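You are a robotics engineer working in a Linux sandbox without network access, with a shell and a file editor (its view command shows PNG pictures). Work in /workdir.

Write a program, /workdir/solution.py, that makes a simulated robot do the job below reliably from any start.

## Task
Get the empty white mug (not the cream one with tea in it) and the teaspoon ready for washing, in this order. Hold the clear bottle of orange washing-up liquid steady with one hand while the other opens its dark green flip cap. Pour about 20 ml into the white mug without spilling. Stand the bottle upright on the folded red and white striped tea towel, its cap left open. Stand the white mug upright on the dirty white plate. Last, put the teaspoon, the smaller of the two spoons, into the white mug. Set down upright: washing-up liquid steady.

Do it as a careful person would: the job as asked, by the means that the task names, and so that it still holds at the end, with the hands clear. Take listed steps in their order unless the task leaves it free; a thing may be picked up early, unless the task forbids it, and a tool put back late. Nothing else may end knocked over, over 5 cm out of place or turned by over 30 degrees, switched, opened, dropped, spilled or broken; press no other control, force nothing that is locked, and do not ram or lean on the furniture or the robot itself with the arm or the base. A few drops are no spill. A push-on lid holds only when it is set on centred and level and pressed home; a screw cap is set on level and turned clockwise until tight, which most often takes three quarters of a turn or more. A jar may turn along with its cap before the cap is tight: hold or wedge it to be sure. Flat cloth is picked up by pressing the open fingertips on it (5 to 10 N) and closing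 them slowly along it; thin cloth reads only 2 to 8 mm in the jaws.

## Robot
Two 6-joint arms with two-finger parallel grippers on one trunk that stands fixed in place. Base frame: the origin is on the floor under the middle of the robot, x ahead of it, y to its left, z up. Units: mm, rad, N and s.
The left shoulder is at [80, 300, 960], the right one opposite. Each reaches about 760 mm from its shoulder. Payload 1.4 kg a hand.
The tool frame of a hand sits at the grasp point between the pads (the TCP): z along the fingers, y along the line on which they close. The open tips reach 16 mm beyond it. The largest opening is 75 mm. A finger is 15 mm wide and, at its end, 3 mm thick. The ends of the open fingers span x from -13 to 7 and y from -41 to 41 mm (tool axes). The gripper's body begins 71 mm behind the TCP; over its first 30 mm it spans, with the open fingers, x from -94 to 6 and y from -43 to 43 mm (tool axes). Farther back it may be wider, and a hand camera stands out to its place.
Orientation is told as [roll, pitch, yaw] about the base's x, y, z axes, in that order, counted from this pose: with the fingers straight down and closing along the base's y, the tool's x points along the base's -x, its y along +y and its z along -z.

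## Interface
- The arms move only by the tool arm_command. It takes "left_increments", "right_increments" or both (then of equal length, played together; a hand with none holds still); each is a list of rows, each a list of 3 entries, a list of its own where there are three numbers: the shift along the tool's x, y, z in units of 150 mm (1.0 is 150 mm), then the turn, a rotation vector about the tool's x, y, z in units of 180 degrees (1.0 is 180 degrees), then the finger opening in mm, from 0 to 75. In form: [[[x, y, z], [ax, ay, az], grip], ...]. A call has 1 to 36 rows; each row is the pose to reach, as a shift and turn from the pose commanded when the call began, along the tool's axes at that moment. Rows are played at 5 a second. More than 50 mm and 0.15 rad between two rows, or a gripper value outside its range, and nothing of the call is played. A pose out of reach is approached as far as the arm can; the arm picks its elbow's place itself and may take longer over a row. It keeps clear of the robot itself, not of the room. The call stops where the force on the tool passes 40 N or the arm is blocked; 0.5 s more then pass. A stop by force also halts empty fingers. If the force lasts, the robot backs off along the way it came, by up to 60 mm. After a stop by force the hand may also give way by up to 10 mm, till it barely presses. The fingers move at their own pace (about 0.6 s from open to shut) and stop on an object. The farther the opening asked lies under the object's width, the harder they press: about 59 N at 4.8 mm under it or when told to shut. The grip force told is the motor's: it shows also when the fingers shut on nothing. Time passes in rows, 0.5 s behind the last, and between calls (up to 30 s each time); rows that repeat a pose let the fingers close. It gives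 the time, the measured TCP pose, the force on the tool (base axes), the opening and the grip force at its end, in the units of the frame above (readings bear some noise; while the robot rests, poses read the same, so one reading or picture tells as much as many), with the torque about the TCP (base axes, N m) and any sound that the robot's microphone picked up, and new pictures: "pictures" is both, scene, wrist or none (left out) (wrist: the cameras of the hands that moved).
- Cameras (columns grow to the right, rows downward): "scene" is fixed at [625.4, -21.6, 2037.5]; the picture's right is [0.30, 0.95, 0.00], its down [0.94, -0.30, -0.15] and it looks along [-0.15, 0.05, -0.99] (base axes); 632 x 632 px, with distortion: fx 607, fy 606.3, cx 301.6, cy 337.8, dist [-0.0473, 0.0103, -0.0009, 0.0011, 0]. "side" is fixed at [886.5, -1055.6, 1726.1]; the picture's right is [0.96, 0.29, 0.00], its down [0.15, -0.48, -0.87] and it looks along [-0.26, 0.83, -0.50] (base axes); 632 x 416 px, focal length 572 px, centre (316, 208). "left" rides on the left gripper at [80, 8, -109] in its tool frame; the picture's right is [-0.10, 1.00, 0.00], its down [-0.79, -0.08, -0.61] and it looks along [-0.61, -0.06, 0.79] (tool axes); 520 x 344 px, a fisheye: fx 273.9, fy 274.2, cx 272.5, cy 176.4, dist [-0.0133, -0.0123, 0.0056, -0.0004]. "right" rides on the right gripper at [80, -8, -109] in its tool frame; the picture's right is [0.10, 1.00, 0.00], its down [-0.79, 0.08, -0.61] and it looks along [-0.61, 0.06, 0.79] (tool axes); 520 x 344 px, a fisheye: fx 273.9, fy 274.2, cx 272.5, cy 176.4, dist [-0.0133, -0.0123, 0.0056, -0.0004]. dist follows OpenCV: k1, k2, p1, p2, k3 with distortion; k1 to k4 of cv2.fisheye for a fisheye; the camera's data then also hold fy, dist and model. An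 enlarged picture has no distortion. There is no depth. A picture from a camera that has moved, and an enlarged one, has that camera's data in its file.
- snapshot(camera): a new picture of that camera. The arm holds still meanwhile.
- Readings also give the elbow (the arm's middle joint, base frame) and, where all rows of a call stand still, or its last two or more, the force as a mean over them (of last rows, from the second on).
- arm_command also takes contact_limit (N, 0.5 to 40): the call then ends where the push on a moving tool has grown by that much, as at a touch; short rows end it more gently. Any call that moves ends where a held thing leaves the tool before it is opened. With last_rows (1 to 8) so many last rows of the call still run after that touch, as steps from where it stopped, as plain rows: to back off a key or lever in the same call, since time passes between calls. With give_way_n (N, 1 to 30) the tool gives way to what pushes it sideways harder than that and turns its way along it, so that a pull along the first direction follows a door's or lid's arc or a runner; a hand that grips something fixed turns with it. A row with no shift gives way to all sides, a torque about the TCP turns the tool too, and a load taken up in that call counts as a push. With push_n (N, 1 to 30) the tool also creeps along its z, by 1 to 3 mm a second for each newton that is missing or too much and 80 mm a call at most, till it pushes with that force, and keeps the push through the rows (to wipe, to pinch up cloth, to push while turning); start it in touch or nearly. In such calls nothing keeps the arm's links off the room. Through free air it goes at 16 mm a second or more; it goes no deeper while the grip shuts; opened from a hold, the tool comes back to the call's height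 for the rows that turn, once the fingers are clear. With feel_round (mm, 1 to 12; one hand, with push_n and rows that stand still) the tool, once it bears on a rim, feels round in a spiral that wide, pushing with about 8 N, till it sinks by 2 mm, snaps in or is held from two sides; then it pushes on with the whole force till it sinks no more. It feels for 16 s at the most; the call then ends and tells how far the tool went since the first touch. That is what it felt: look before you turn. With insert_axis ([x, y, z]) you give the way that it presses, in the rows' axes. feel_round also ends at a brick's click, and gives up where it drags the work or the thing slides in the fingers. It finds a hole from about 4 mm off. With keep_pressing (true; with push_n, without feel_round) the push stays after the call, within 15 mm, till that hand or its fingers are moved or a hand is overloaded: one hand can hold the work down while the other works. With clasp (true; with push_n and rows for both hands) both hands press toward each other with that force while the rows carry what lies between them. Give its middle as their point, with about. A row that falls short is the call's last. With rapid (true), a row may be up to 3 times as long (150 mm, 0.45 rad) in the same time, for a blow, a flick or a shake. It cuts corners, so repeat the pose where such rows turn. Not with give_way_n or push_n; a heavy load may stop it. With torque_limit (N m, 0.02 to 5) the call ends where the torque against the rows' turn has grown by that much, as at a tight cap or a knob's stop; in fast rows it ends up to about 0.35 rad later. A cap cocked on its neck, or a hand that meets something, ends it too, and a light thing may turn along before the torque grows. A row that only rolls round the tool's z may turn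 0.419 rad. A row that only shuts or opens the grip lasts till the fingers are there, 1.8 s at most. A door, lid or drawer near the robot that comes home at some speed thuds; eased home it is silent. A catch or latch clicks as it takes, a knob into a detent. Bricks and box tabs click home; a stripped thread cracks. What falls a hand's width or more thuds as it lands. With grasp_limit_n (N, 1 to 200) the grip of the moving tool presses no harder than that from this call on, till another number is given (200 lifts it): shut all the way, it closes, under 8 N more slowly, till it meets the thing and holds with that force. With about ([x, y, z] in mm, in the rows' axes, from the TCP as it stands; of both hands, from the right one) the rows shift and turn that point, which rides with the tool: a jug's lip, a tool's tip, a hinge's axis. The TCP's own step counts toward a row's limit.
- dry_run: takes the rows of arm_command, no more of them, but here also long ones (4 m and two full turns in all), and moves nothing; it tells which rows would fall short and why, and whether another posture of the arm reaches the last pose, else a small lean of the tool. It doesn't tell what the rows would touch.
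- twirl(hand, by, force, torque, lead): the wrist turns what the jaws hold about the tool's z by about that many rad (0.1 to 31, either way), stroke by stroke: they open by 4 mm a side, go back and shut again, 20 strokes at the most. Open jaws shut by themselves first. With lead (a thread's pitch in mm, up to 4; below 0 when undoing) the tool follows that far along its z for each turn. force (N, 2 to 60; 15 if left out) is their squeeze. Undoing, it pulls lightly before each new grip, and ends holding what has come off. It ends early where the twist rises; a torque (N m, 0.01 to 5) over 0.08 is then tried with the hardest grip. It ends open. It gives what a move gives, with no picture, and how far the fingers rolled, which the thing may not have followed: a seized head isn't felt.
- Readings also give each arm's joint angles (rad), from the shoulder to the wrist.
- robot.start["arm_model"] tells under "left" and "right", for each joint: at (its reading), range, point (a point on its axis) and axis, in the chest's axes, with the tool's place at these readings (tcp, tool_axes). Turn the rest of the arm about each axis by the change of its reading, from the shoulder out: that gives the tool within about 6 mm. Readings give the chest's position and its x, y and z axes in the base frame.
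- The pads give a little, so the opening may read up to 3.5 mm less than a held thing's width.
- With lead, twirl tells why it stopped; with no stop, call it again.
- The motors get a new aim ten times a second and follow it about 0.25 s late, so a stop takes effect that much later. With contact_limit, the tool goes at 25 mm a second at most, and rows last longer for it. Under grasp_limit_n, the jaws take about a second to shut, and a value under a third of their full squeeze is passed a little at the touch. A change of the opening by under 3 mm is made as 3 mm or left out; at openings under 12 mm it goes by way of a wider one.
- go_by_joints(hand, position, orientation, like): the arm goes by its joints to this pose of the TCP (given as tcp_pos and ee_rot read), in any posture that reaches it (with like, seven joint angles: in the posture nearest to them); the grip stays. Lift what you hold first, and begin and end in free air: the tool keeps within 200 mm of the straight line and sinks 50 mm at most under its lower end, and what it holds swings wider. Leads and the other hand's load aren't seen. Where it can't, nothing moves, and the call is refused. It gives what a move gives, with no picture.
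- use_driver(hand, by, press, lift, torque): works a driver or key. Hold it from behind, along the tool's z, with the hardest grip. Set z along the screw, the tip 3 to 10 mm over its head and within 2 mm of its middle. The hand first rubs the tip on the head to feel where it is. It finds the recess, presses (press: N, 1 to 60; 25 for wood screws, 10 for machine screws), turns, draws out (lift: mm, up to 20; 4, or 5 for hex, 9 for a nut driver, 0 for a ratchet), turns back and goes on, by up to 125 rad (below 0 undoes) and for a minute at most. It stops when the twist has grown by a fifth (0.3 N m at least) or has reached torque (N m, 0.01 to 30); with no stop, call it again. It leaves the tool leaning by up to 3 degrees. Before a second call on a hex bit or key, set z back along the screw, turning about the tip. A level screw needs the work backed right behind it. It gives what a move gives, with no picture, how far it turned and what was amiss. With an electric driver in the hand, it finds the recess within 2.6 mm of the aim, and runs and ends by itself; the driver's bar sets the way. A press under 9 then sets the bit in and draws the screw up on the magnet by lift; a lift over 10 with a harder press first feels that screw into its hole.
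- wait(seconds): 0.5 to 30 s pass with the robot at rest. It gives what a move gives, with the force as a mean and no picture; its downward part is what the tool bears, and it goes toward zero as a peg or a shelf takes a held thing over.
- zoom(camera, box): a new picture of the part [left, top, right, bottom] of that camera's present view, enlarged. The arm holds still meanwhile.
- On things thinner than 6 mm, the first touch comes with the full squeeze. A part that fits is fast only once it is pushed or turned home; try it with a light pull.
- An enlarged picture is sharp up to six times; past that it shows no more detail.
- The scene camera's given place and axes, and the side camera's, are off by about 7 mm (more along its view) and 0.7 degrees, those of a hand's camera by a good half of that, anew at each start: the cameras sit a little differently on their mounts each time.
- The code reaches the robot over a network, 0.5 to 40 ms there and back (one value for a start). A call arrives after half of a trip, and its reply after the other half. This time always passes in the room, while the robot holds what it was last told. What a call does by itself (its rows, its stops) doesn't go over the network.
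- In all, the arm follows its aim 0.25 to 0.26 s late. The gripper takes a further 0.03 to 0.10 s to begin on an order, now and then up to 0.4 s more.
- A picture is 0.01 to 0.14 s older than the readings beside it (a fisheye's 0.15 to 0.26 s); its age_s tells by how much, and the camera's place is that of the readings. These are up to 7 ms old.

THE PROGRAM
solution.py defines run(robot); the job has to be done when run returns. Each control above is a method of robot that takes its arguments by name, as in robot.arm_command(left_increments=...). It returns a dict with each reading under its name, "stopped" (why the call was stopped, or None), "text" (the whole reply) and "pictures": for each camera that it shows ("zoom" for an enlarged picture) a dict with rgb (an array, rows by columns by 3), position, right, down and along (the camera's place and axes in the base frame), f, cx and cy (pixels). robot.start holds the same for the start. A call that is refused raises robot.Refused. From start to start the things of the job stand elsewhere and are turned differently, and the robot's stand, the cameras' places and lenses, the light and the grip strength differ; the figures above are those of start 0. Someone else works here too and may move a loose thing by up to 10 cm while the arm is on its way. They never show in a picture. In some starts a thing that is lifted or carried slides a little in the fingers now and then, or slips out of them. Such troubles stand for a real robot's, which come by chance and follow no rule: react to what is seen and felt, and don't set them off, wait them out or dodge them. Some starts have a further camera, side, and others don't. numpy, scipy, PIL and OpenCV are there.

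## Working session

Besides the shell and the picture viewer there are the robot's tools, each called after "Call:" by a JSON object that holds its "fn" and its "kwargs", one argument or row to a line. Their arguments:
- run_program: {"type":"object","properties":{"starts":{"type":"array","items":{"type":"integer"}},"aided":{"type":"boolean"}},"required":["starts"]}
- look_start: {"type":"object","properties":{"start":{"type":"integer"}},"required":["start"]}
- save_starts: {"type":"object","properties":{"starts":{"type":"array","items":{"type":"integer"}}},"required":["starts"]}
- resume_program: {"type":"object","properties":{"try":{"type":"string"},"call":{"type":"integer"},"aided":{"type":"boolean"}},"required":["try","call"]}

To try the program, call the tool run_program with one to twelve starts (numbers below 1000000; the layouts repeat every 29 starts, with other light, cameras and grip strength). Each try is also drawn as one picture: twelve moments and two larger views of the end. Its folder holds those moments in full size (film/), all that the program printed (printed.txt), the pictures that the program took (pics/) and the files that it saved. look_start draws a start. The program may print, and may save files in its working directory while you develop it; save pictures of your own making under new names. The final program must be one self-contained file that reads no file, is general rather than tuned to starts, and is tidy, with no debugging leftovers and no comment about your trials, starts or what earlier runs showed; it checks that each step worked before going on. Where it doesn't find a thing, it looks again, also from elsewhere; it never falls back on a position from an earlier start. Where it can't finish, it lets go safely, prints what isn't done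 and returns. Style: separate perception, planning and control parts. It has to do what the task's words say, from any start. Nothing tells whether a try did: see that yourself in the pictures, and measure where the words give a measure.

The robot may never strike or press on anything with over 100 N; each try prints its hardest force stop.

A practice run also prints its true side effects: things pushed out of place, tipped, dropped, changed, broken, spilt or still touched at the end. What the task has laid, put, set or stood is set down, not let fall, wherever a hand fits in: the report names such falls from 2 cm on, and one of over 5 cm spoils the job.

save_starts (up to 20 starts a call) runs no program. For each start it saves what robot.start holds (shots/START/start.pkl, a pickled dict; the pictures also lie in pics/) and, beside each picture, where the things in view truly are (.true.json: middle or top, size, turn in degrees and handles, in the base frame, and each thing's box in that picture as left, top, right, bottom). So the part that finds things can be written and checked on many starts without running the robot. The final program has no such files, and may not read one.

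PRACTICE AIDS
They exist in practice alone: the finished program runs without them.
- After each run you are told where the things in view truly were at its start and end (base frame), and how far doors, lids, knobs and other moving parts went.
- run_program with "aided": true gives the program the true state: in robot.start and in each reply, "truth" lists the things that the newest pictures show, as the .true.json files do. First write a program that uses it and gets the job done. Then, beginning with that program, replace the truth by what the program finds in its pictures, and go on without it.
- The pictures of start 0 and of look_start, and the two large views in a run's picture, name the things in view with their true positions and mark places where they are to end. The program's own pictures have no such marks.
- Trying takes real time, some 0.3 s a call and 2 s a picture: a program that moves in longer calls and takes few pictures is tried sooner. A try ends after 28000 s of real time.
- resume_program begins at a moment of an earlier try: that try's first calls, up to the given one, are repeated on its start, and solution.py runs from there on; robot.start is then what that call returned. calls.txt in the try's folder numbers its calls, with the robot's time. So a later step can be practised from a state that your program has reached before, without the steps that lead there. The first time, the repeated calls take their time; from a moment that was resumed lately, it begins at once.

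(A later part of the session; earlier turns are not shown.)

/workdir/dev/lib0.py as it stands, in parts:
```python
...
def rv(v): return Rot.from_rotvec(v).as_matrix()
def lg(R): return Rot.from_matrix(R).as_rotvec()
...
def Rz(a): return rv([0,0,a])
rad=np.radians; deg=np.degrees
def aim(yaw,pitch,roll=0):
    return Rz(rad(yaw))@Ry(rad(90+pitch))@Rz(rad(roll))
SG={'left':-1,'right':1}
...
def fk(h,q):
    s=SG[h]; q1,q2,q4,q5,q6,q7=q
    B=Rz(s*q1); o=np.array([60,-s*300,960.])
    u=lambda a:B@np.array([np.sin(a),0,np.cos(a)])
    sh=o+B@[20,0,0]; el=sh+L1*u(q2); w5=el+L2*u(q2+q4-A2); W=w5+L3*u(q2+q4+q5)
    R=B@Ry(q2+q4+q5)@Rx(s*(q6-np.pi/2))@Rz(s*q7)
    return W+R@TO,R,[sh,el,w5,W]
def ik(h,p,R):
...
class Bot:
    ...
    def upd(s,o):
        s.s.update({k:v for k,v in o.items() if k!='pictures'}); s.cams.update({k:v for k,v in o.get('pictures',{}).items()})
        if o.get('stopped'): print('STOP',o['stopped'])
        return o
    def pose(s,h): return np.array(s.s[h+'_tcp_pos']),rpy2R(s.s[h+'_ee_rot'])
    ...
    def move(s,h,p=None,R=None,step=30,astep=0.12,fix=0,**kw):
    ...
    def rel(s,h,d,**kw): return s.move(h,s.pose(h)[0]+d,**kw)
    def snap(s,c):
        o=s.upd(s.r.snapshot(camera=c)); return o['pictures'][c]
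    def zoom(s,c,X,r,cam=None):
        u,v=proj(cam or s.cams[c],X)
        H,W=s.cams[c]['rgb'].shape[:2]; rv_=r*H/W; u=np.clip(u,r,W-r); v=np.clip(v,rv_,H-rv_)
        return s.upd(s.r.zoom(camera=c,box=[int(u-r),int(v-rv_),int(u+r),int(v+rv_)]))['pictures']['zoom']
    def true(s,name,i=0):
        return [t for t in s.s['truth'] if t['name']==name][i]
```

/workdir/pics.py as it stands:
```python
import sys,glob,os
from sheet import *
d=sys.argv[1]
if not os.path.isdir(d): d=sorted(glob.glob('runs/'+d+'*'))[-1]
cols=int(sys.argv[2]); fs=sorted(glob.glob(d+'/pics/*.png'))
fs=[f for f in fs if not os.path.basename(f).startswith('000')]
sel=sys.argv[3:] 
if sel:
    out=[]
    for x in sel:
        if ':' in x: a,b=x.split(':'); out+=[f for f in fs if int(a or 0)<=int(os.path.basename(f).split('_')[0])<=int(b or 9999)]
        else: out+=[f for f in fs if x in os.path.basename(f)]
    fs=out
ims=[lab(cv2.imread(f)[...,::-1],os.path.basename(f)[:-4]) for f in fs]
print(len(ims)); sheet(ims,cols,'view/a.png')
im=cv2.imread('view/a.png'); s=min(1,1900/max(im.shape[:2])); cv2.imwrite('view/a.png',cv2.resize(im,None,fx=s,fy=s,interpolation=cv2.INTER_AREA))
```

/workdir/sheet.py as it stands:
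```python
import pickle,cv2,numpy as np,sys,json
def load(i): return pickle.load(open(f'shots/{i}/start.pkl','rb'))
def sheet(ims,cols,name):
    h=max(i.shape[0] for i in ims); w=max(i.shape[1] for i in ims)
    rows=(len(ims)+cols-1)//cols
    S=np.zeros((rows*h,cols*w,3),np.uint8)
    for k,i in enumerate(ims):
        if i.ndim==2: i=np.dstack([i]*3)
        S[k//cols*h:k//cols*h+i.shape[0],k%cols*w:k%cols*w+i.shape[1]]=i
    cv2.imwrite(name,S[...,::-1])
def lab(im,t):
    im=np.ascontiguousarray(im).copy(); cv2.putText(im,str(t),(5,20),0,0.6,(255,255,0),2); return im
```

View /workdir/view/a.png

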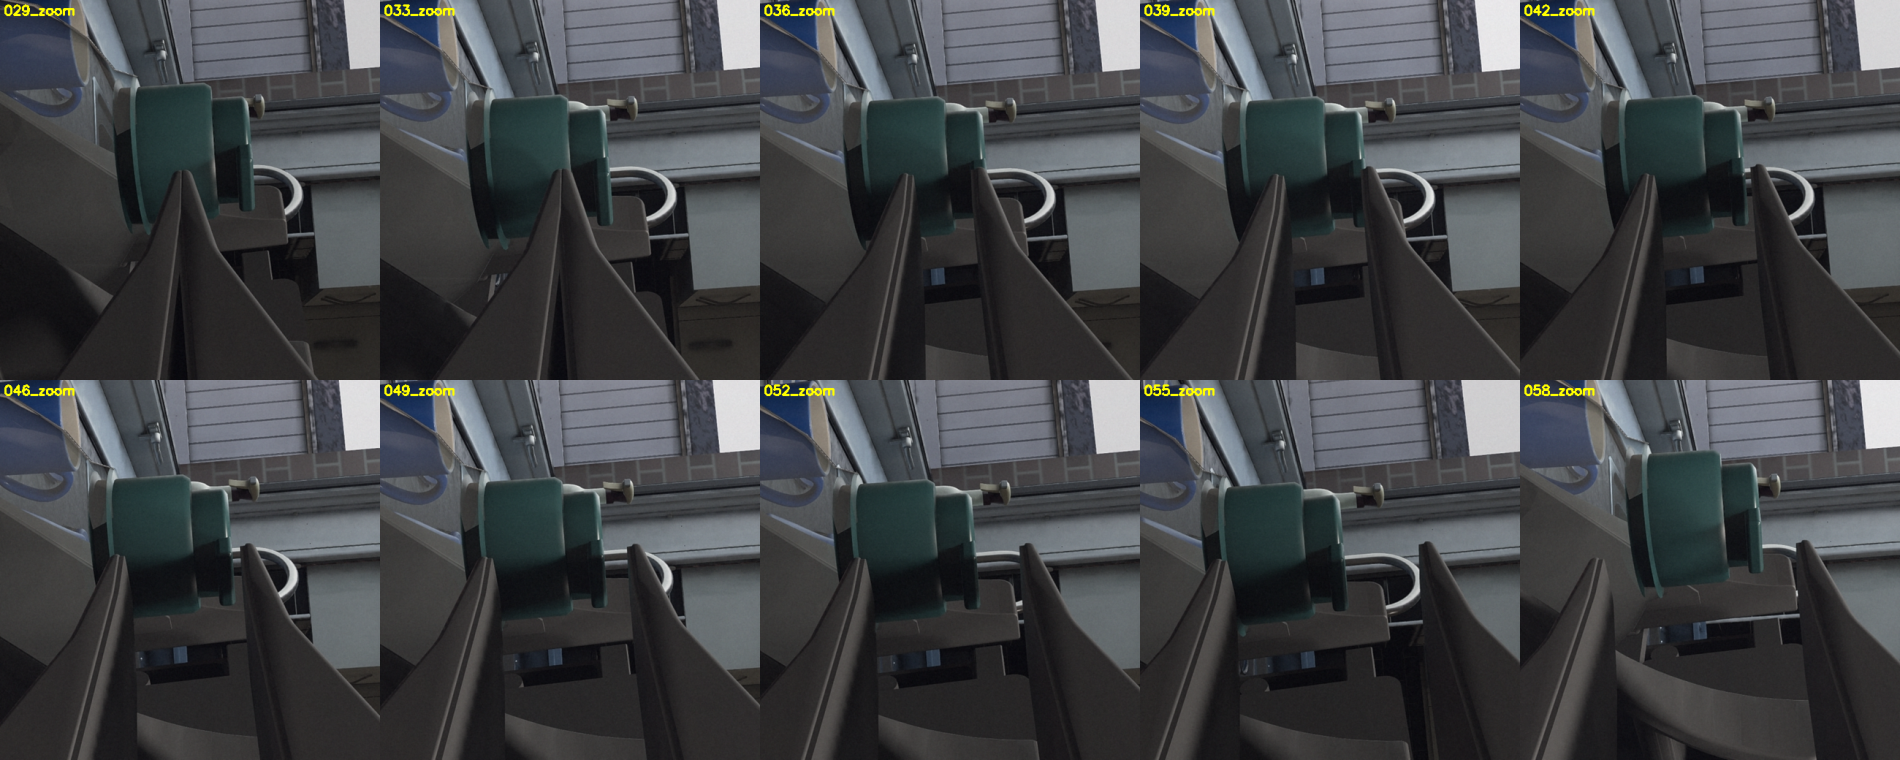

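```bash
cd /workdir; cat > dev/e3.py <<'E'
def run(robot):
    b=Bot(robot); b.grip['right']=0
    b.snap('left'); b.snap('scene'); 
    C=np.array([517,-41,1118.]); h='left'
    p,R=b.pose(h); f=R[:,2]; up=np.array([0,0,1.])
    def show(z=True):
        if z: b.zoom(h,b.pose(h)[0]+b.pose(h)[1]@[-3,-10,20],70,cam=b.snap(h))
        t=b.true('washing-up liquid bottle'); print('   lid',b.true('flip lid')['now'],t['centre'],t['tilt'],b.s['right_force'],b.s['right_tcp_pos'],b.s.get('sound'))
    p[2]=1131.5
    b.move(h,p,R,grip=24,fix=1,hold=3)
    b.move(h,p+f*20,R,fix=3); show()
    b.move(h,p+f*26,R,step=2,fix=1); show()
    b.move(h,p+f*32,R,step=2,fix=1); show()
    for g in range(9):
        o=b.rel(h,up*6,step=3); show(g%2); print([l for l in o['text'].split('\n') if ':' not in l or 'ound' in l])
    b.rel(h,-f*20); show()
E
cat dev/lib0.py dev/e3.py > solution.py
```

```text
(no output)
```

Call:
{"fn": "resume_program", "kwargs": {
  "try": "005_start14",
  "call": 16,
  "aided": true
}}

```text
start 14: the program ran to its end; ended at 42 s after 38 calls; force stops 0; side effects: washing up liquid is still touched; picture: runs/008_start14/film.png
truly, at the start (base frame, mm): washing-up liquid bottle middle [520.0, -44.0, 1007.0], turned -134.0 degrees; flip lid middle [519.0, -43.0, 1118.0], turned to -0.0 degrees (shut 0.0, open 150.0); mug middle [485.0, 294.0, 947.0], turned -163.0 degrees; folded tea towel middle [777.0, -106.0, 908.0], turned -33.0 degrees; side plate middle [530.0, -220.0, 910.0], turned -90.0 degrees; teaspoon middle [467.0, -366.0, 907.0], turned 173.0 degrees; cutlery drawer middle [609.0, 50.0, 754.0], slid to 0.0 (shut 0.0, open 400.0); food cupboard door middle [424.0, -451.0, 503.0], turned to 0.0 degrees (shut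 0.0, open 100.0)
truly, at the end (base frame, mm): washing-up liquid bottle middle [519.0, -45.0, 1007.0], turned -134.0 degrees; flip lid middle [519.0, -44.0, 1118.0], turned to -0.0 degrees (shut 0.0, open 150.0); mug middle [485.0, 294.0, 947.0], turned -163.0 degrees; folded tea towel middle [777.0, -106.0, 908.0], turned -33.0 degrees; side plate middle [530.0, -220.0, 910.0], turned -90.0 degrees; teaspoon middle [467.0, -366.0, 907.0], turned 173.0 degrees; cutlery drawer middle [609.0, 50.0, 754.0], slid to 0.0 (shut 0.0, open 400.0); cereal bowl middle [815.0, 115.0, 934.0], turned -90.0 degrees; mug middle [780.0, -310.0, 947.0], turned -70.0 degrees; spoon middle [755.0, 235.0, 909.0], turned -16.0 degrees
truly, parts that move: flip lid turns from 0 (shut) to 150 (open) degrees: -0 at the start, -0 to 0.4 on the way, -0 at the end; cutlery drawer slides from 0 (shut) to 400 (open) mm: 0 at the start, 0 to 0 on the way, 0 at the end; food cupboard door turns from 0 (shut) to 100 (open) degrees: 0 at the start, 0 to 0 on the way, 0 at the end
24 -0.09  0.  ] F [-1.8, 2.1, -1.3] op 23.9 0.2
28.6 left -> [ 497.73  -18.33 1131.45] err [-1.33  0.33  4.75] [-0.36 -0.21  0.  ] F [-6.2, 6.2, -1.7] op 23.9 0.2
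   lid -0.0 [518.0, -43.0, 1007.0] 0 [-3.4, -1.2, 0.7] [530.9, -36.4, 1029.1] None
30.2 left -> [ 502.06  -22.49 1131.44] err [-1.56  0.69  2.66] [-0.44 -0.29 -0.11] F [-8.1, 7.4, -1.9] op 23.9 0.1
31.2 left -> [ 502.06  -22.49 1131.44] err [-0.46  0.29  2.96] [-0.16 -0.25 -0.11] F [-6.0, 5.0, -0.1] op 23.9 0.0
   lid 0.1 [520.0, -45.0, 1007.0] 1 [-1.8, -1.4, -0.2] [533.1, -39.1, 1029.4] None
32.3 left -> [ 501.6  -22.2 1140.4] err [ 0.5 -0.9 -5.5] [ 0.24  0.41 -0.  ] F [-4.8, 4.9, -2.2] op 23.9 0.1
   lid 0.1 [520.0, -45.0, 1007.0] 1 [-0.7, -2.0, 0.4] [533.5, -39.6, 1029.5] None
[]
33.5 left -> [ 502.1  -23.1 1140.9] err [ 1.2 -0.6 -5.3] [0.64 0.58 0.05] F [-3.9, 3.4, -1.8] op 23.9 0.3
   lid 0.2 [521.0, -46.0, 1007.0] 2 [-1.1, -1.4, 1.6] [533.6, -40.0, 1029.4] None
[]
34.6 left -> [ 503.3  -23.7 1141.6] err [ 0.1 -1.5 -5.2] [ 0.44  0.62 -0.12] F [-0.1, 1.3, -2.2] op 23.9 0.1
   lid 0.2 [521.0, -46.0, 1007.0] 2 [-0.7, -2.0, -0.3] [534.2, -40.8, 1029.7] None
[]
35.8 left -> [ 503.4  -25.2 1142.4] err [ 1.2 -0.3 -5.8] [ 0.44  0.61 -0.06] F [-3.0, 3.6, -3.4] op 23.9 0.2
   lid 0.3 [521.0, -47.0, 1007.0] 2 [-0.9, -1.9, -0.1] [534.5, -41.2, 1029.7] None
[]
37.0 left -> [ 504.6  -25.5 1142.6] err [ 0.1  0.1 -5.5] [ 0.56  0.58 -0.01] F [-1.7, 1.6, -3.2] op 23.9 0.2
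   lid 0.3 [521.0, -47.0, 1007.0] 2 [-2.2, -2.5, 0.7] [534.5, -41.2, 1029.7] None
[]
38.1 left -> [ 504.7  -25.4 1143.1] err [ 0.  -0.7 -4.8] [0.6  0.78 0.05] F [-4.0, 3.6, -5.4] op 24.2 0.9
   lid 0.4 [521.0, -47.0, 1007.0] 2 [-2.0, -2.6, 0.0] [534.5, -41.3, 1029.7] None
[]
39.3 left -> [ 504.7  -26.1 1144.3] err [0.7 0.3 5.2] [-0.55 -0.74  0.06] F [0.8, -0.5, -2.8] op 23.9 0.0
   lid -0.0 [520.0, -45.0, 1007.0] 1 [-2.1, -2.7, 0.2] [532.7, -39.2, 1029.4] None
[]
40.4 left -> [ 505.4  -25.8 1155.5] err [-0.4  0.5 12.3] [-1.27 -1.48  0.01] F [-0.1, -0.3, -2.6] op 23.9 0.1
   lid -0.0 [520.0, -45.0, 1007.0] 1 [-2.0, -0.8, 1.0] [532.2, -38.7, 1029.3] None
[]
41.6 left -> [ 505.   -25.3 1173.8] err [ 0.3 -1.  -1.4] [-0.    0.   -0.11] F [-0.4, 0.7, -2.5] op 23.9 0.0
   lid -0.0 [519.0, -45.0, 1007.0] 0 [-1.4, -1.8, -0.2] [532.3, -38.6, 1029.0] None
[]
42.3 left -> [ 490.89  -12.43 1172.44] err [ 0.21 -0.67 10.26] [-0.6  -0.78  0.12] F [3.8, -4.1, 2.7] op 23.9 0.0
   lid -0.0 [519.0, -45.0, 1007.0] 0 [-1.8, -1.6, 0.0] [532.2, -38.5, 1029.0] None
```

```bash
cd /workdir; cat runs/008*/printed.txt | cut -c1-230|head -24; python3 pics.py 008 4 zoom
```

```text
22.1 left -> [ 479.    -0.3 1131.5] err [ 0.3 -1.2  9.1] [-0.51 -1.02 -0.4 ] F [-0.7, -0.2, 2.7] op 23.9 0.0
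23.4 left -> [ 479.    -0.3 1131.5] err [ 0.8 -1.3 -0.1] [-0.04 -0.28 -0.17] F [0.1, -0.1, 2.3] op 23.9 0.0
24.2 left -> [ 493.41  -14.17 1131.46] err [-0.11  0.97 -9.66] [ 0.6   0.38 -0.23] F [-4.3, 3.2, -1.9] op 23.9 0.1
24.9 left -> [ 493.41  -14.17 1131.46] err [ 1.69 -0.43 -1.66] [ 0.24  0.17 -0.  ] F [-1.4, 1.0, -3.3] op 23.9 0.1
25.6 left -> [ 493.41  -14.17 1131.46] err [ 1.59 -0.23 -1.76] [0.16 0.25 0.34] F [0.4, -0.4, -1.7] op 23.9 0.1
26.4 left -> [ 493.41  -14.17 1131.46] err [ 1.69 -0.33 -0.76] [0.08 0.08 0.34] F [1.4, -0.8, -1.6] op 23.9 0.0
   lid -0.0 [518.0, -43.0, 1007.0] 0 [-2.5, -1.1, -0.4] [530.9, -36.4, 1029.1] None
27.5 left -> [ 497.73  -18.33 1131.45] err [-2.53  2.03  3.25] [-0.24 -0.09  0.  ] F [-1.8, 2.1, -1.3] op 23.9 0.2
28.6 left -> [ 497.73  -18.33 1131.45] err [-1.33  0.33  4.75] [-0.36 -0.21  0.  ] F [-6.2, 6.2, -1.7] op 23.9 0.2
   lid -0.0 [518.0, -43.0, 1007.0] 0 [-3.4, -1.2, 0.7] [530.9, -36.4, 1029.1] None
30.2 left -> [ 502.06  -22.49 1131.44] err [-1.56  0.69  2.66] [-0.44 -0.29 -0.11] F [-8.1, 7.4, -1.9] op 23.9 0.1
31.2 left -> [ 502.06  -22.49 1131.44] err [-0.46  0.29  2.96] [-0.16 -0.25 -0.11] F [-6.0, 5.0, -0.1] op 23.9 0.0
   lid 0.1 [520.0, -45.0, 1007.0] 1 [-1.8, -1.4, -0.2] [533.1, -39.1, 1029.4] None
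32.3 left -> [ 501.6  -22.2 1140.4] err [ 0.5 -0.9 -5.5] [ 0.24  0.41 -0.  ] F [-4.8, 4.9, -2.2] op 23.9 0.1
   lid 0.1 [520.0, -45.0, 1007.0] 1 [-0.7, -2.0, 0.4] [533.5, -39.6, 1029.5] None
[]
33.5 left -> [ 502.1  -23.1 1140.9] err [ 1.2 -0.6 -5.3] [0.64 0.58 0.05] F [-3.9, 3.4, -1.8] op 23.9 0.3
   lid 0.2 [521.0, -46.0, 1007.0] 2 [-1.1, -1.4, 1.6] [533.6, -40.0, 1029.4] None
[]
34.6 left -> [ 503.3  -23.7 1141.6] err [ 0.1 -1.5 -5.2] [ 0.44  0.62 -0.12] F [-0.1, 1.3, -2.2] op 23.9 0.1
   lid 0.2 [521.0, -46.0, 1007.0] 2 [-0.7, -2.0, -0.3] [534.2, -40.8, 1029.7] None
[]
35.8 left -> [ 503.4  -25.2 1142.4] err [ 1.2 -0.3 -5.8] [ 0.44  0.61 -0.06] F [-3.0, 3.6, -3.4] op 23.9 0.2
   lid 0.3 [521.0, -47.0, 1007.0] 2 [-0.9, -1.9, -0.1] [534.5, -41.2, 1029.7] None
8
```

View /workdir/view/a.png

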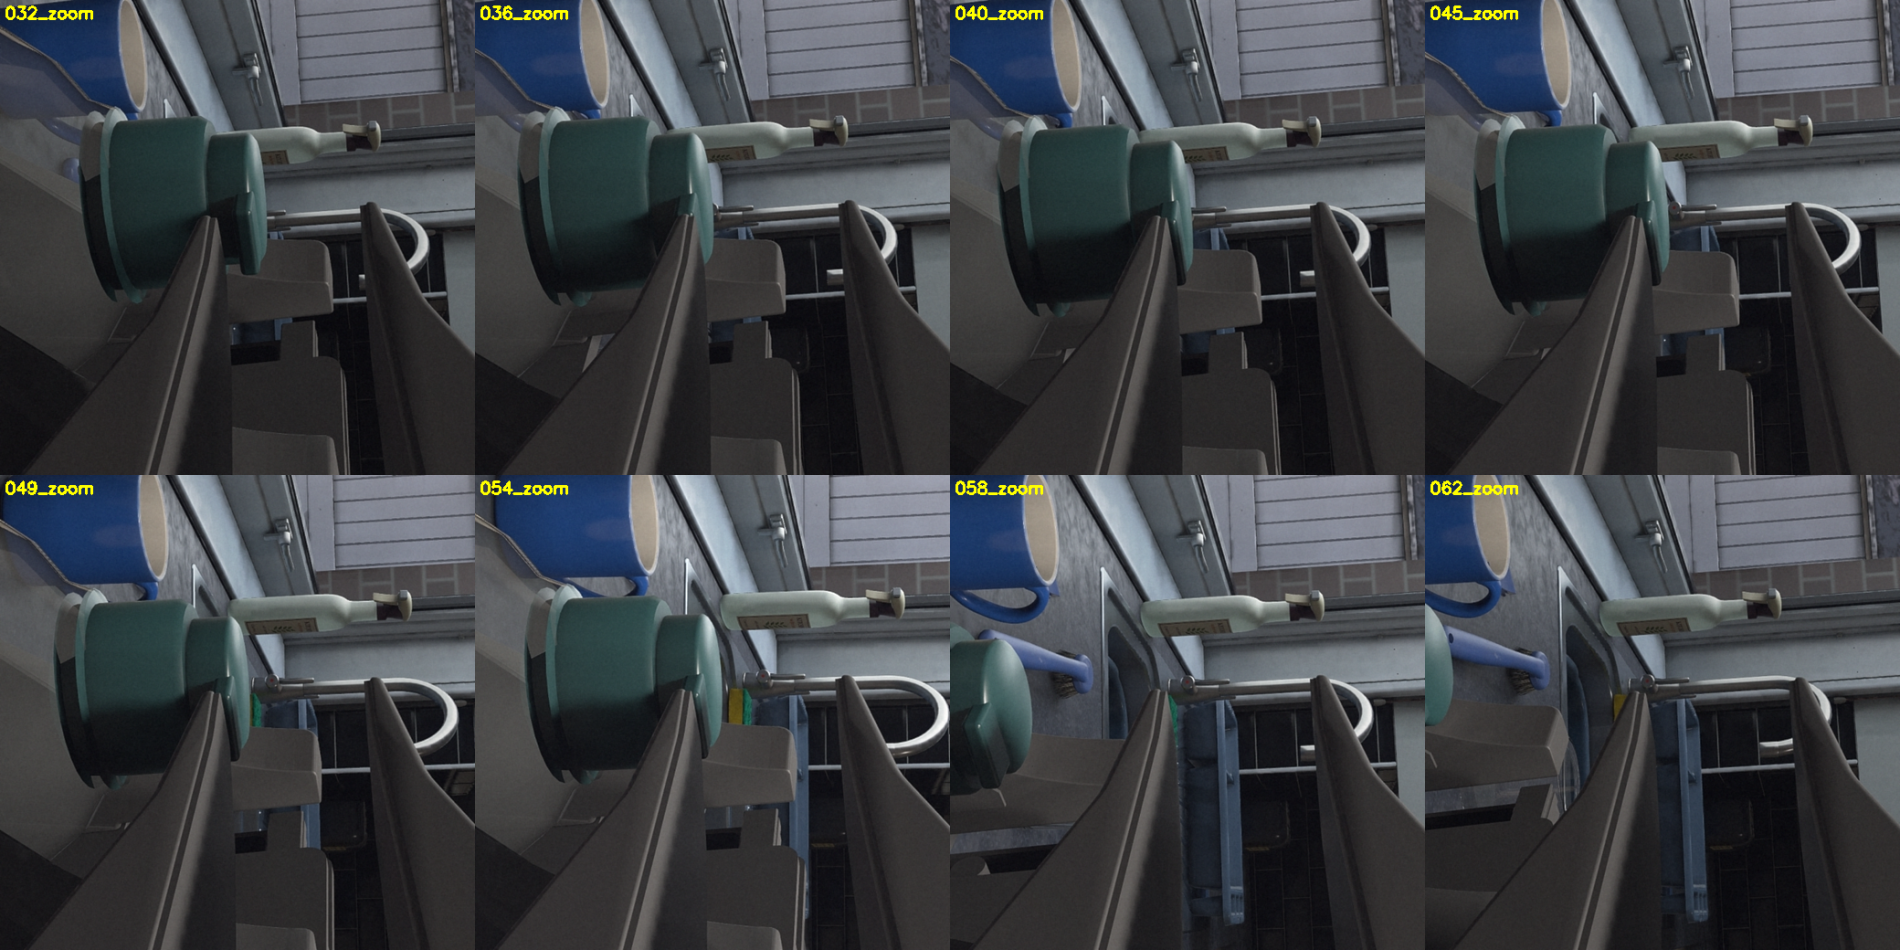

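```bash
cd /workdir; cat > dev/e4.py <<'E'
def run(robot):
    b=Bot(robot); rec=[]
    cmd={h:b.pose(h) for h in SG}
    def go(qs,grip=75):
        kw={}
        for h in qs:
            p0,R0=cmd[h]; P=[fk(h,q)[:2] for q in qs[h]]
            kw[h+'_increments']=[[(R0.T@(p-p0)/150).tolist(),(lg(R0.T@R)/np.pi).tolist(),grip] for p,R in P]; cmd[h]=P[-1]
        b.upd(robot.arm_command(**kw))
        rec.append({h:(ik(h,*cmd[h])[0],b.q(h),ik(h,*b.pose(h))[0],b.s[h+'_force'],b.s[h+'_wrist_torque'],b.s['t']) for h in SG})
    def to(T,n):
        go({h:np.linspace(ik(h,*cmd[h])[0],T[h],n+1)[1:] for h in T})
    to({h:ik(h,cmd[h][0]+[-30,0,140],cmd[h][1])[0] for h in SG},8)
    Q={h:ik(h,np.array([480,-SG[h]*300,1180.]),aim(0,10))[0] for h in SG}
    to(Q,20)
    for j in range(6):
        for d in (0.01,0.02,0.03,0.04,0.06,0.05,0.04,0.03,0.02,0.01,0.0):
            to({h:Q[h]+np.eye(6)[j]*d for h in SG},1)
    for k in range(3): to(Q,5)
    b.upd(robot.wait(seconds=5)); to(Q,1)
    go({h:[Q[h]]*5 for h in SG},0); go({h:[Q[h]]*5 for h in SG},30); to(Q,2)
    rng=np.random.default_rng(0)
    for k in range(30):
        T={}
        for h in SG:
            while 1:
                q,m,r=ik(h,np.array([rng.uniform(400,720),-SG[h]*rng.uniform(220,400),rng.uniform(1130,1250)]),aim(rng.uniform(-40,40),rng.uniform(-10,40),rng.uniform(-80,80)))
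                if m>0.1 and r>10: break
            T[h]=q
        n=int(max(np.abs(T[h]-ik(h,*cmd[h])[0]).max() for h in SG)/0.07)+8
        to(T,min(n,36))
    pickle.dump(rec,open('rec.pkl','wb'))
E
cat dev/lib0.py dev/e4.py > solution.py
```

```text
(no output)
```

Call:
{"fn": "run_program", "kwargs": {
  "starts": [14,16]
}}

```text
start 14: the program ran to its end; ended at 270 s after 106 calls; force stops 0; side effects: none; picture: runs/009_start14/film.png
truly, at the start (base frame, mm): washing-up liquid bottle middle [520.0, -44.0, 1007.0], turned -134.0 degrees; flip lid middle [519.0, -43.0, 1118.0], turned to -0.0 degrees (shut 0.0, open 150.0); mug middle [485.0, 294.0, 947.0], turned -163.0 degrees; folded tea towel middle [777.0, -106.0, 908.0], turned -33.0 degrees; side plate middle [530.0, -220.0, 910.0], turned -90.0 degrees; teaspoon middle [467.0, -366.0, 907.0], turned 173.0 degrees; cutlery drawer middle [609.0, 50.0, 754.0], slid to 0.0 (shut 0.0, open 400.0); food cupboard door middle [424.0, -451.0, 503.0], turned to 0.0 degrees (shut 0.0, open 100.0)
truly, at the end (base frame, mm): washing-up liquid bottle middle [520.0, -44.0, 1007.0], turned -134.0 degrees; flip lid middle [519.0, -43.0, 1118.0], turned to -0.0 degrees (shut 0.0, open 150.0); mug middle [485.0, 294.0, 947.0], turned -163.0 degrees; folded tea towel middle [777.0, -106.0, 908.0], turned -33.0 degrees; side plate middle [530.0, -220.0, 910.0], turned -90.0 degrees; teaspoon middle [467.0, -366.0, 907.0], turned 173.0 degrees; mug middle [780.0, -310.0, 947.0], turned -70.0 degrees; mug middle [740.0, -470.0, 947.0], turned -125.0 degrees; spoon middle [755.0, 235.0, 909.0], turned -16.0 degrees; fork middle [775.0, 325.0, 911.0], turned 18.0 degrees;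 milk pan middle [760.0, 520.0, 949.0], turned 90.0 degrees; cereal bowl middle [815.0, 115.0, 934.0], turned -90.0 degrees; tumbler middle [600.0, -670.0, 946.0], turned -90.0 degrees; kettle switch middle [903.0, -425.0, 938.0], turned to 0.0 degrees (shut 0.0, open 14.0)
truly, parts that move: flip lid turns from 0 (shut) to 150 (open) degrees: -0 at the start, -0 to -0 on the way, -0 at the end; cutlery drawer slides from 0 (shut) to 400 (open) mm: 0 at the start, 0 to 0 on the way, 0 at the end; food cupboard door turns from 0 (shut) to 100 (open) degrees: 0 at the start, 0 to 0 on the way, 0 at the end; kettle switch turns from 0 (shut) to 14 (open) degrees: 0 at the start, 0 to 0 on the way, 0 at the end; kettle lid turns from 0 (shut) to 82 (open) degrees: -0 at the start, -0 to -0 on the way, -0 at the end

start 16: the program ran to its end; ended at 270 s after 106 calls; force stops 0; side effects: none; picture: runs/009_start16/film.png
truly, at the start (base frame, mm): washing-up liquid bottle middle [453.0, 53.0, 1007.0], turned -107.0 degrees; flip lid middle [452.0, 53.0, 1118.0], turned to -0.0 degrees (shut 0.0, open 150.0); mug middle [495.0, 346.0, 947.0], turned 25.0 degrees; folded tea towel middle [753.0, -2.0, 908.0], turned -33.0 degrees; side plate middle [530.0, -120.0, 910.0], turned -90.0 degrees; teaspoon middle [598.0, -341.0, 907.0], turned 68.0 degrees; cutlery drawer middle [609.0, 150.0, 754.0], slid to 0.0 (shut 0.0, open 400.0); tumbler middle [600.0, -570.0, 946.0], turned -90.0 degrees; food cupboard door middle [424.0, -351.0, 503.0], turned to 0.0 degrees (shut 0.0, open 100.0); utensil drawer middle [608.0, 150.0, 600.0], slid to 0.0 (shut 0.0, open 400.0); mug middle [740.0, -370.0, 947.0], turned -125.0 degrees
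truly, at the end (base frame, mm): washing-up liquid bottle middle [453.0, 53.0, 1007.0], turned -107.0 degrees; flip lid middle [452.0, 53.0, 1118.0], turned to -0.0 degrees (shut 0.0, open 150.0); mug middle [495.0, 346.0, 947.0], turned 25.0 degrees; folded tea towel middle [753.0, -2.0, 908.0], turned -33.0 degrees; side plate middle [530.0, -120.0, 910.0], turned -90.0 degrees; teaspoon middle [598.0, -341.0, 907.0], turned 68.0 degrees; mug middle [740.0, -370.0, 947.0], turned -125.0 degrees; spoon middle [755.0, 335.0, 909.0], turned -16.0 degrees; cereal bowl middle [815.0, 215.0, 934.0], turned -90.0 degrees; mug middle [780.0, -210.0, 947.0], turned -70.0 degrees; tumbler middle [600.0, -570.0, 946.0], turned -90.0 degrees; fork middle [775.0, 425.0, 911.0], turned 18.0 degrees; milk pan middle [760.0, 620.0, 949.0], turned 90.0 degrees; kettle switch middle [903.0, -325.0, 938.0], turned to 0.0 degrees (shut 0.0, open 14.0); kettle lid middle [1001.0, -273.0, 1115.0], turned to -0.0 degrees (shut 0.0, open 82.0); dish brush middle [730.0, -600.0, 920.0], turned -82.0 degrees
truly, parts that move: flip lid turns from 0 (shut) to 150 (open) degrees: -0 at the start, -0 to -0 on the way, -0 at the end; cutlery drawer slides from 0 (shut) to 400 (open) mm: 0 at the start, 0 to 0 on the way, 0 at the end; food cupboard door turns from 0 (shut) to 100 (open) degrees: 0 at the start, 0 to 0 on the way, 0 at the end; utensil drawer slides from 0 (shut) to 400 (open) mm: 0 at the start, 0 to 0 on the way, 0 at the end; kettle switch turns from 0 (shut) to 14 (open) degrees: 0 at the start, 0 to 0 on the way, 0 at the end; kettle lid turns from 0 (shut) to 82 (open) degrees: -0 at the start, -0 to -0 on the way, -0 at the end
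```

```bash
cd /workdir; python3 -c "
exec(open('dev/lib0.py').read())
np.set_printoptions(precision=0,suppress=True,linewidth=200)
for r in ('14','16'):
  rec=pickle.load(open(f'runs/009_start{r}/rec.pkl','rb'))
  for h in SG:
    print(r,h)
    for j in range(6):
        print(j,np.array([1000*(x[h][1][j]-rec[1][h][0][j]) for x in rec[1+11*j:13+11*j]]))
    if r=='14' and h=='left':
      for x in rec[67:75]: print(1000*(x[h][1]-x[h][0]),x[h][3],x[h][5])
    A=[];E=[];Qs=[]
    for a,b in zip(rec[74:-1],rec[75:]):
        A.append(b[h][0]-a[h][0]);E.append(1000*(b[h][1]-b[h][0]));Qs.append(b[h][0])
    A=np.array(A);E=np.array(E)
    for j in range(6):
        print(' j',j,'+',E[A[:,j]>0.05,j],'\n      -',E[A[:,j]<-0.05,j])
"
```

```text
14 left
0 [ 2.  3. 17. 28. 35. 54. 51. 40. 33. 23. 10.  3.]
1 [ 3.  5. 12. 26. 33. 55. 54. 52. 40. 29. 19. 10.]
2 [-1.  0. 20. 21. 37. 55. 51. 48. 30. 27. 14.  6.]
3 [ 5. 12. 12. 20. 24. 46. 46. 41. 36. 29. 26. 20.]
4 [-2.  0. 16. 16. 26. 45. 50. 40. 36. 19. 19.  3.]
5 [ 0.  7. 17. 23. 31. 56. 54. 45. 33. 31. 19.  9.]
[ 0.  1.  2.  3. -4.  9.] [0.7, -0.2, 0.3] 55.1
[ 0.  1.  2.  3. -4.  9.] [0.7, 0.7, -0.7] 56.7
[ 0.  1.  2.  3. -4.  9.] [0.0, 0.0, 0.5] 58.2
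[ 0.  1.  2.  3. -4.  9.] [0.1, 0.6, 0.3] 59.7
[ 0.  1.  2.  3. -4.  9.] [0.7, 0.3, 0.6] 66.0
[-2.  1.  2.  3. -4.  3.] [-0.1, -0.7, -0.3] 67.9
[ 0.  1.  0.  3. -4.  2.] [-0.1, -0.1, -0.4] 69.6
[ 0.  1.  0.  3. -4.  0.] [0.1, -0.7, -0.1] 70.8
 j 0 + [-3. -1. -7. -6. -5. -6. -6. -5. -5. -4. -4.] 
      - [2. 3. 5. 3. 7. 3. 1. 4. 4. 1. 3. 5. 3. 1. 3.]
 j 1 + [-14. -13.  -9. -14. -11. -12.  -7.  -0. -12.  -8. -14. -11. -15. -10.  -5. -12.] 
      - [13. 17.  8.  8. -1.  5.  8. 12.  7. 10.  7.]
 j 2 + [-13.  -7. -10.  -6.  -6.  -3. -10.  -7.  -1.  -2.   1.  -9.  -1. -14.  -6.] 
      - [18. 17. 12. 18.  7.  7.  4. 16.  5. 22. 10. 13. 11.  8. 12.]
 j 3 + [-13.  -4.   4.  -4.  -6. -15.   5.  -4.  -3. -16.  -4. -10.  -0.] 
      - [14. 13. 10. 11.  4.  8. 10.  5.  2.  8. 17.  9. 34.  6. 11.]
 j 4 + [ -2.  -5.   2.  -1. -11. -10. -10.  -8.  -6.  -9.  -5.  -7. -11.  -5.  -5.] 
      - [ 7.  7.  9. 11. 11. 14.  5.  6.  2.  6.  8.  6.  6.  9.]
 j 5 + [-10.  -4.  -9.  -4.  -1.  -8.  -6.  -4.  -6.  -6.  -5.  -3.  -3.] 
      - [12.  9.  9. 12.  9.  6.  4.  9.  9.  8.  6.  7.  7. 29.  7.  4.]
14 right
0 [-3.  5. 16. 28. 38. 56. 52. 38. 31. 23. 12.  2.]
1 [ 5.  7. 10. 24. 34. 48. 48. 47. 34. 29. 15.  7.]
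2 [ 6.  6. 13. 27. 37. 53. 53. 49. 41. 30. 23. 11.]
3 [-1.  6.  6. 24. 36. 50. 52. 46. 45. 29. 27. 15.]
4 [ 0.  9. 12. 26. 38. 49. 50. 42. 35. 22. 19.  3.]
5 [-2.  3. 19. 23. 37. 54. 52. 45. 37. 26. 16.  5.]
 j 0 + [-5. -1. -3. -4. -1.  1. -2. -0. -2. -2. -4. -5. -2.] 
      - [ 4.  5.  3.  3.  3.  5.  4.  6.  6.  2.  4.  6.  2. -0.  1.]
 j 1 + [-18. -11. -11.  -6. -18. -13. -17. -11. -11.  -7. -12. -10. -11. -11.] 
      - [16.  8. 11.  1. 12.  9.  7.  8. 10. 10.  6.  6.  8.  5.]
 j 2 + [ -8.  -4.  -7.  -0.  -7.  -7. -12.  -6.   0.  -8.  -7.   1.  -6.  -1.] 
      - [29. 11. 15. 11.  3. 23. 17.  5. 22.  5. 16. 18.  8. 14.]
 j 3 + [-18.  -8.  -5. -18. -15.  -4. -18.  -1. -15.  -7.  -6. -11. -10.] 
      - [ 9. 16.  2. 13.  5. 11.  8. 16. -0.  1. 11.  6. 12.  8.]
 j 4 + [-9. -5. -5. -9. -5. -2. -7. -2. -1. -3. -4. -3. -9. -9. -5.] 
      - [ 6.  9.  7.  3.  6.  6.  6.  6.  7.  1.  7. -4.  1.]
 j 5 + [ -7. -10.  -8.  -7.  -8.  -5.   0.  -6. -14.  -7.  -9.  -8. -10.  -7.  -7.  -3.] 
      - [10.  7.  0.  2.  4.  3.  7.  9.  5.  4.  3.  5.  6.  8.]
16 left
0 [ 2.  9. 19. 24. 37. 56. 51. 44. 30. 23. 10.  2.]
1 [ 3.  5. 13. 22. 33. 50. 48. 48. 34. 26. 15.  8.]
2 [ 2.  6. 16. 20. 39. 56. 56. 46. 42. 30. 16. 11.]
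3 [ 3.  3. 12. 17. 34. 48. 45. 45. 38. 34. 19. 10.]
4 [ 2.  5. 14. 26. 26. 54. 54. 45. 26. 17. 10.  9.]
5 [ 0.  0. 12. 26. 38. 51. 51. 44. 35. 24. 12.  7.]
 j 0 + [-3. -3.  0. -0. -4. -2. -5. -3. -3. -1. -6.] 
      - [4. 3. 5. 3. 2. 3. 4. 4. 2. 6. 5. 5. 3. 4. 2.]
 j 1 + [-16. -14. -11. -13. -16. -16. -19.  -4. -12. -20. -12. -13. -13. -15. -10. -14.] 
      - [6. 8. 6. 5. 2. 9. 5. 8. 9. 6. 5.]
 j 2 + [ 3. -1. -3. -3. -4. -7. -6. -7.  0. -0. -0. -7. -4. -9. -7.] 
      - [18. 17. 17. 17. 15. 21. 30. 13. 29. 29. 19. 18. 18. 11. 15.]
 j 3 + [-13. -11.  -8. -11. -11. -15. -11. -25. -19. -23.  -9. -10.  -8.] 
      - [ 0.  7. -2. 11.  8.  5. 10.  5.  3.  9.  7.  4. 32. 13.  7.]
 j 4 + [ -4.  -3.  -7.  -5.  -4.  -6.  -3.  -6.  -8.  -6.  -3.  -5.  -7. -10. -12.] 
      - [ 2.  4.  0.  9.  6.  8.  0.  4. 12.  8. 11.  4.  8.  5.]
 j 5 + [ -3.  -9.  -7.  -8. -10.  -1.  -6.  -7.  -8.  -4.  -1. -10.  -7.] 
      - [ 5.  7.  9.  3.  9.  7.  7.  9.  4.  1.  8. 10.  4. 19.  5.  8.]
16 right
0 [-2.  9. 17. 26. 37. 59. 54. 45. 33. 23. 16.  9.]
1 [ 3.  3. 10. 20. 29. 48. 48. 45. 40. 24. 17.  3.]
2 [ 2.  7. 18. 25. 35. 58. 58. 51. 39. 27. 23. 13.]
3 [-1. 12. 13. 22. 38. 50. 50. 45. 40. 26. 17.  3.]
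4 [-4. 10. 21. 26. 45. 61. 49. 43. 36. 22. 21.  7.]
5 [ 0.  9. 17. 24. 31. 58. 56. 45. 37. 23. 12.  3.]
 j 0 + [-2. -1. -3. -4. -2. -1. -4. -1.  0. -2. -1. -5. -2.] 
      - [4. 5. 4. 3. 3. 2. 2. 2. 6. 7. 4. 4. 4. 4. 3.]
 j 1 + [-16. -11. -13. -15. -14. -13. -13. -18. -18.  -9. -14. -17. -13. -13.] 
      - [ 9. 10.  9.  5.  8.  9.  3.  4.  5. 10.  3.  8.  8.  5.]
 j 2 + [ -1.  -1. -10.  -2.  -0.  -6.  -7.  -3.   6.  -7.  -3.  -2.  -0.   4.] 
      - [17. 11. 11. 14.  9. 14. 12.  8. 15. 14. 26.  9. 27. 17.]
 j 3 + [-11. -10.  -9. -11. -11. -12. -13. -10. -22.  -7. -24. -15. -12.] 
      - [ 8.  4.  4. 13.  2.  4.  7. 16. -7. -6.  7.  8.  5.  4.]
 j 4 + [-0. -5. -7. -2. -6. -4.  0. -5. -6.  2. -6. -5. -5. -7. -8.] 
      - [ 6. 11.  5. 10.  6.  2.  4.  4. 10.  8.  7.  5.  5.]
 j 5 + [ -2.  -1.  -6.  -4.  -4.  -3.  -6.  -4.  -5.  -3.  -9.  -2.  -5. -11.  -7.  -6.] 
      - [10.  3.  3.  6.  4.  7.  2. 11.  7.  2.  3.  2.  5.  3.]
```

```bash
cd /workdir; cat >> dev/lib0.py <<'E'
DB=np.array([4,9,8,9,6,6])*1e-3
class Bot2(Bot):
    def __init__(s,robot):
        super().__init__(robot); s.cmd={h:s.pose(h) for h in SG}; s.bias={h:np.zeros(6) for h in SG}
    def play(s,h,poses,grip=None,hold=0,learn=True,**kw):
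        if grip is not None: s.grip[h]=grip
        q=ik(h,*s.pose(h))[0]; q0=q; sg=np.zeros(6); ref=q.copy(); C=[]
        for p,R in poses:
            q,m,r=ik(h,p,R)
            if m<0 or r<0: print('UNREACH',m,r)
            mv=np.abs(q-ref)>0.0015; sg[mv]=np.sign(q-ref)[mv]; ref[mv]=q[mv]
            C.append(fk(h,q+s.bias[h]+DB*sg)[:2])
        C+=[C[-1]]*hold
        for i in range(0,len(C),36):
            pp,RR=s.cmd[h]
            rows=[[(RR.T@(p-pp)/150).tolist(),(lg(RR.T@R)/np.pi).tolist(),float(s.grip[h])] for p,R in C[i:i+36]]
            o=s.upd(s.r.arm_command(**{h+'_increments':rows},**kw)); s.cmd[h]=C[i:i+36][-1]
            if o['stopped']: s.cmd[h]=s.pose(h); return o
        if learn: s.bias[h]+=0.6*(q-ik(h,*s.pose(h))[0])*(sg!=0)
        return o
    def path(s,h,poses,**kw): return s.play(h,poses,**kw)
    def fingers(s,h,g,n=4,**kw):
        s.grip[h]=g; o=s.upd(s.r.arm_command(**{h+'_increments':[[[0,0,0],[0,0,0],float(g)]]*n},**kw)); print('  grip',h,g,'->',s.s[h+'_opening'],s.s[h+'_gripper_force'],s.s[h+'_tcp_pos']); return o
    def move(s,h,p=None,R=None,step=30,astep=0.1,**kw): return super().move(h,p,R,step=step,astep=astep,**kw)
E
cat > dev/e3.py <<'E'
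def run(robot):
    b=Bot2(robot); b.grip['right']=0
    b.snap('left'); b.snap('scene'); 
    C=np.array([517.5,-42,1118.]); h='left'; up=np.array([0,0,1.])
    piv=np.array(b.true('flip lid')['pivot']); ax=np.array(b.true('flip lid')['axis']); ax/=np.linalg.norm(ax)
    def show(z=True):
        if z: b.zoom(h,b.pose(h)[0]+b.pose(h)[1]@[0,0,10],80,cam=b.snap(h))
        t=b.true('washing-up liquid bottle'); print('   lid',b.true('flip lid')['now'],t['centre'],t['tilt'],b.s['right_force'],b.s['right_tcp_pos'],b.s['left_wrist_torque'])
    b.rel(h,[-40,50,30])
    for yaw,pitch in ((-89,20),):
        R=aim(yaw,pitch); f=Rz(rad(yaw))[:,0]
        P=C+f*8-up*2-R@[7,0,16]
        b.move(h,P-f*50+up*20,R); b.fingers(h,50)
        b.move(h,P,R,fix=3); show(); b.zoom('scene',C,40)
        for k in range(4):
            b.fingers(h,0); show()
            if b.s['left_opening']<29: break
            b.fingers(h,50); P=P+up*3; b.move(h,P,R,fix=3)
        p0,R0=b.pose(h)
        for a in (5,10,15,20,30,40):
            Q=rv(ax*rad(a)); b.move(h,piv+Q@(p0-piv),Q@R0,learn=False); show(a%10==0)
        o=b.fingers(h,50); show(); b.rel(h,up*30-f*30); show()
E
cat dev/lib0.py dev/e3.py > solution.py
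```

```text
(no output)
```

Call:
{"fn": "resume_program", "kwargs": {
  "try": "005_start14",
  "call": 16,
  "aided": true
}}

```text
start 14: the program crashed; ended at 41 s after 25 calls; force stops 0; side effects: washing up liquid is still touched; picture: runs/010_start14/film.png
truly, at the start (base frame, mm): washing-up liquid bottle middle [520.0, -44.0, 1007.0], turned -134.0 degrees; flip lid middle [519.0, -43.0, 1118.0], turned to -0.0 degrees (shut 0.0, open 150.0); mug middle [485.0, 294.0, 947.0], turned -163.0 degrees; folded tea towel middle [777.0, -106.0, 908.0], turned -33.0 degrees; side plate middle [530.0, -220.0, 910.0], turned -90.0 degrees; teaspoon middle [467.0, -366.0, 907.0], turned 173.0 degrees; cutlery drawer middle [609.0, 50.0, 754.0], slid to 0.0 (shut 0.0, open 400.0); food cupboard door middle [424.0, -451.0, 503.0], turned to 0.0 degrees (shut 0.0, open 100.0)
truly, at the end (base frame, mm): washing-up liquid bottle middle [505.0, -25.0, 1007.0], turned -129.0 degrees; flip lid middle [502.0, -24.0, 1118.0], turned to -0.0 degrees (shut 0.0, open 150.0); mug middle [485.0, 294.0, 947.0], turned -163.0 degrees; folded tea towel middle [777.0, -106.0, 908.0], turned -33.0 degrees; side plate middle [530.0, -220.0, 910.0], turned -90.0 degrees; teaspoon middle [467.0, -366.0, 907.0], turned 173.0 degrees; cutlery drawer middle [609.0, 50.0, 754.0], slid to 0.0 (shut 0.0, open 400.0); cereal bowl middle [815.0, 115.0, 934.0], turned -90.0 degrees; spoon middle [755.0, 235.0, 909.0], turned -16.0 degrees; mug middle [780.0, -310.0, 947.0], turned -70.0 degrees
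truly, parts that move: flip lid turns from 0 (shut) to 150 (open) degrees: -0 at the start, -0 to -0 on the way, -0 at the end; cutlery drawer slides from 0 (shut) to 400 (open) mm: 0 at the start, 0 to 0 on the way, 0 at the end; food cupboard door turns from 0 (shut) to 100 (open) degrees: 0 at the start, 0 to 0 on the way, 0 at the end
id -0.0 [518.0, -43.0, 1007.0] 0 [-2.9, -2.2, 0.0] [530.9, -36.4, 1029.1] [0.08, -0.06, 0.05]
  grip left 0 -> 33.2 57.3 [517.9, -33.5, 1116.3]
   lid -0.0 [518.0, -42.0, 1007.0] 0 [-2.2, -1.5, 0.0] [530.5, -35.7, 1029.1] [-0.02, -0.06, 0.2]
  grip left 50 -> 50.2 0.1 [518.5, -33.0, 1116.0]
UNREACH 0.20529 -10.619978126664705
35.3 left -> [ 517.42  -37.36 1131.05] err [ -7.62   2.86 -15.15] [ 0.3   0.78 -0.02] F [6.4, -2.4, 2.1] op 50.2 0.1
UNREACH 0.20529 -10.619978126664705
36.0 left -> [ 517.42  -37.36 1131.05] err [ -8.62   4.36 -15.05] [ 0.22 -0.37  0.3 ] F [12.0, -4.1, 4.0] op 50.2 0.3
UNREACH 0.20529 -10.619978126664705
36.7 left -> [ 517.42  -37.36 1131.05] err [-12.82   9.16 -16.35] [ 0.05 -2.12  1.02] F [0.0, -0.4, -4.1] op 50.2 1.9
UNREACH 0.20529 -10.619978126664705
37.5 left -> [ 517.42  -37.36 1131.05] err [-22.02  19.06 -18.95] [-1.11 -6.83  1.8 ] F [15.4, -4.5, 5.0] op 50.5 2.6
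  grip left 0 -> 34.1 56.1 [498.9, -14.3, 1112.9]
   lid -0.0 [504.0, -23.0, 1007.0] 2 [-3.8, -0.4, -0.5] [517.8, -20.1, 1029.8] [-0.11, 0.02, -0.04]
  grip left 50 -> 50.5 2.4 [493.5, -16.1, 1111.5]
UNREACH 0.20529 -12.436532312140116
Traceback (most recent call last):
  File "solution.py", line 125, in run
    b.fingers(h,50); P=P+up*3; b.move(h,P,R,fix=3)
                               ~~~~~~^^^^^^^^^^^^^
  File "solution.py", line 107, in move
    def move(s,h,p=None,R=None,step=30,astep=0.1,**kw): return super().move(h,p,R,step=step,astep=astep,**kw)
                                                               ~~~~~~~~~~~~^^^^^^^^^^^^^^^^^^^^^^^^^^^^^^^^^^
  File "solution.py", line 70, in move
    o=s.path(h,[(p0+(p-p0)*k/n,R0@rv(w*k/n)) for k in range(1,n+1)],**kw)
  File "solution.py", line 104, in path
    def path(s,h,poses,**kw): return s.play(h,poses,**kw)
                                     ~~~~~~^^^^^^^^^^^^^^
  File "solution.py", line 100, in play
    o=s.upd(s.r.arm_command(**{h+'_increments':rows},**kw)); s.cmd[h]=C[i:i+36][-1]
            ~~~~~~~~~~~~~~~^^^^^^^^^^^^^^^^^^^^^^^^^^^^^^^
Refused: row 2 steps farther than a row can; nothing moved
```

```bash
cd /workdir; cat runs/010*/printed.txt | cut -c1-230|head -24; python3 pics.py 010 4 zoom
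```

```text
21.9 left -> [ 439.    49.7 1173.8] err [ 2.8 -1.8  1.2] [-0.68 -0.78 -0.23] F [2.9, -2.9, 1.9] op 75.0 0.0
UNREACH 0.20529 -1.8710374138887573
UNREACH 0.20529 -15.728871249321514
26.2 left -> [ 516.55   12.63 1148.05] err [-13.15   2.97  -0.75] [ 0.85 -3.16  0.49] F [-5.5, 1.9, -2.0] op 75.0 0.0
  grip left 50 -> 49.9 0.2 [503.8, 16.2, 1146.9]
UNREACH 0.20529 -3.0373988461931276
UNREACH 0.20529 -8.814280323158414
28.6 left -> [ 517.42  -37.36 1128.05] err [-6.42  3.26 -1.65] [ 0.26 -2.08 -0.06] F [-5.2, 2.6, -1.6] op 49.9 0.0
UNREACH 0.20529 -8.814280323158414
29.4 left -> [ 517.42  -37.36 1128.05] err [-5.52  5.36 -3.65] [ 0.21 -0.93  0.26] F [0.8, -1.5, 0.1] op 49.9 0.3
UNREACH 0.20529 -8.814280323158414
30.2 left -> [ 517.42  -37.36 1128.05] err [ -6.82   2.16 -11.75] [ 0.59  0.78 -0.07] F [-1.5, 1.4, -0.8] op 50.2 0.0
UNREACH 0.20529 -8.814280323158414
30.9 left -> [ 517.42  -37.36 1128.05] err [ -5.52   3.96 -11.35] [0.47 0.75 0.09] F [1.9, -1.4, -0.2] op 49.9 0.0
   lid -0.0 [518.0, -43.0, 1007.0] 0 [-2.9, -2.2, 0.0] [530.9, -36.4, 1029.1] [0.08, -0.06, 0.05]
  grip left 0 -> 33.2 57.3 [517.9, -33.5, 1116.3]
   lid -0.0 [518.0, -42.0, 1007.0] 0 [-2.2, -1.5, 0.0] [530.5, -35.7, 1029.1] [-0.02, -0.06, 0.2]
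  grip left 50 -> 50.2 0.1 [518.5, -33.0, 1116.0]
UNREACH 0.20529 -10.619978126664705
35.3 left -> [ 517.42  -37.36 1131.05] err [ -7.62   2.86 -15.15] [ 0.3   0.78 -0.02] F [6.4, -2.4, 2.1] op 50.2 0.1
UNREACH 0.20529 -10.619978126664705
36.0 left -> [ 517.42  -37.36 1131.05] err [ -8.62   4.36 -15.05] [ 0.22 -0.37  0.3 ] F [12.0, -4.1, 4.0] op 50.2 0.3
UNREACH 0.20529 -10.619978126664705
36.7 left -> [ 517.42  -37.36 1131.05] err [-12.82   9.16 -16.35] [ 0.05 -2.12  1.02] F [0.0, -0.4, -4.1] op 50.2 1.9
4
```

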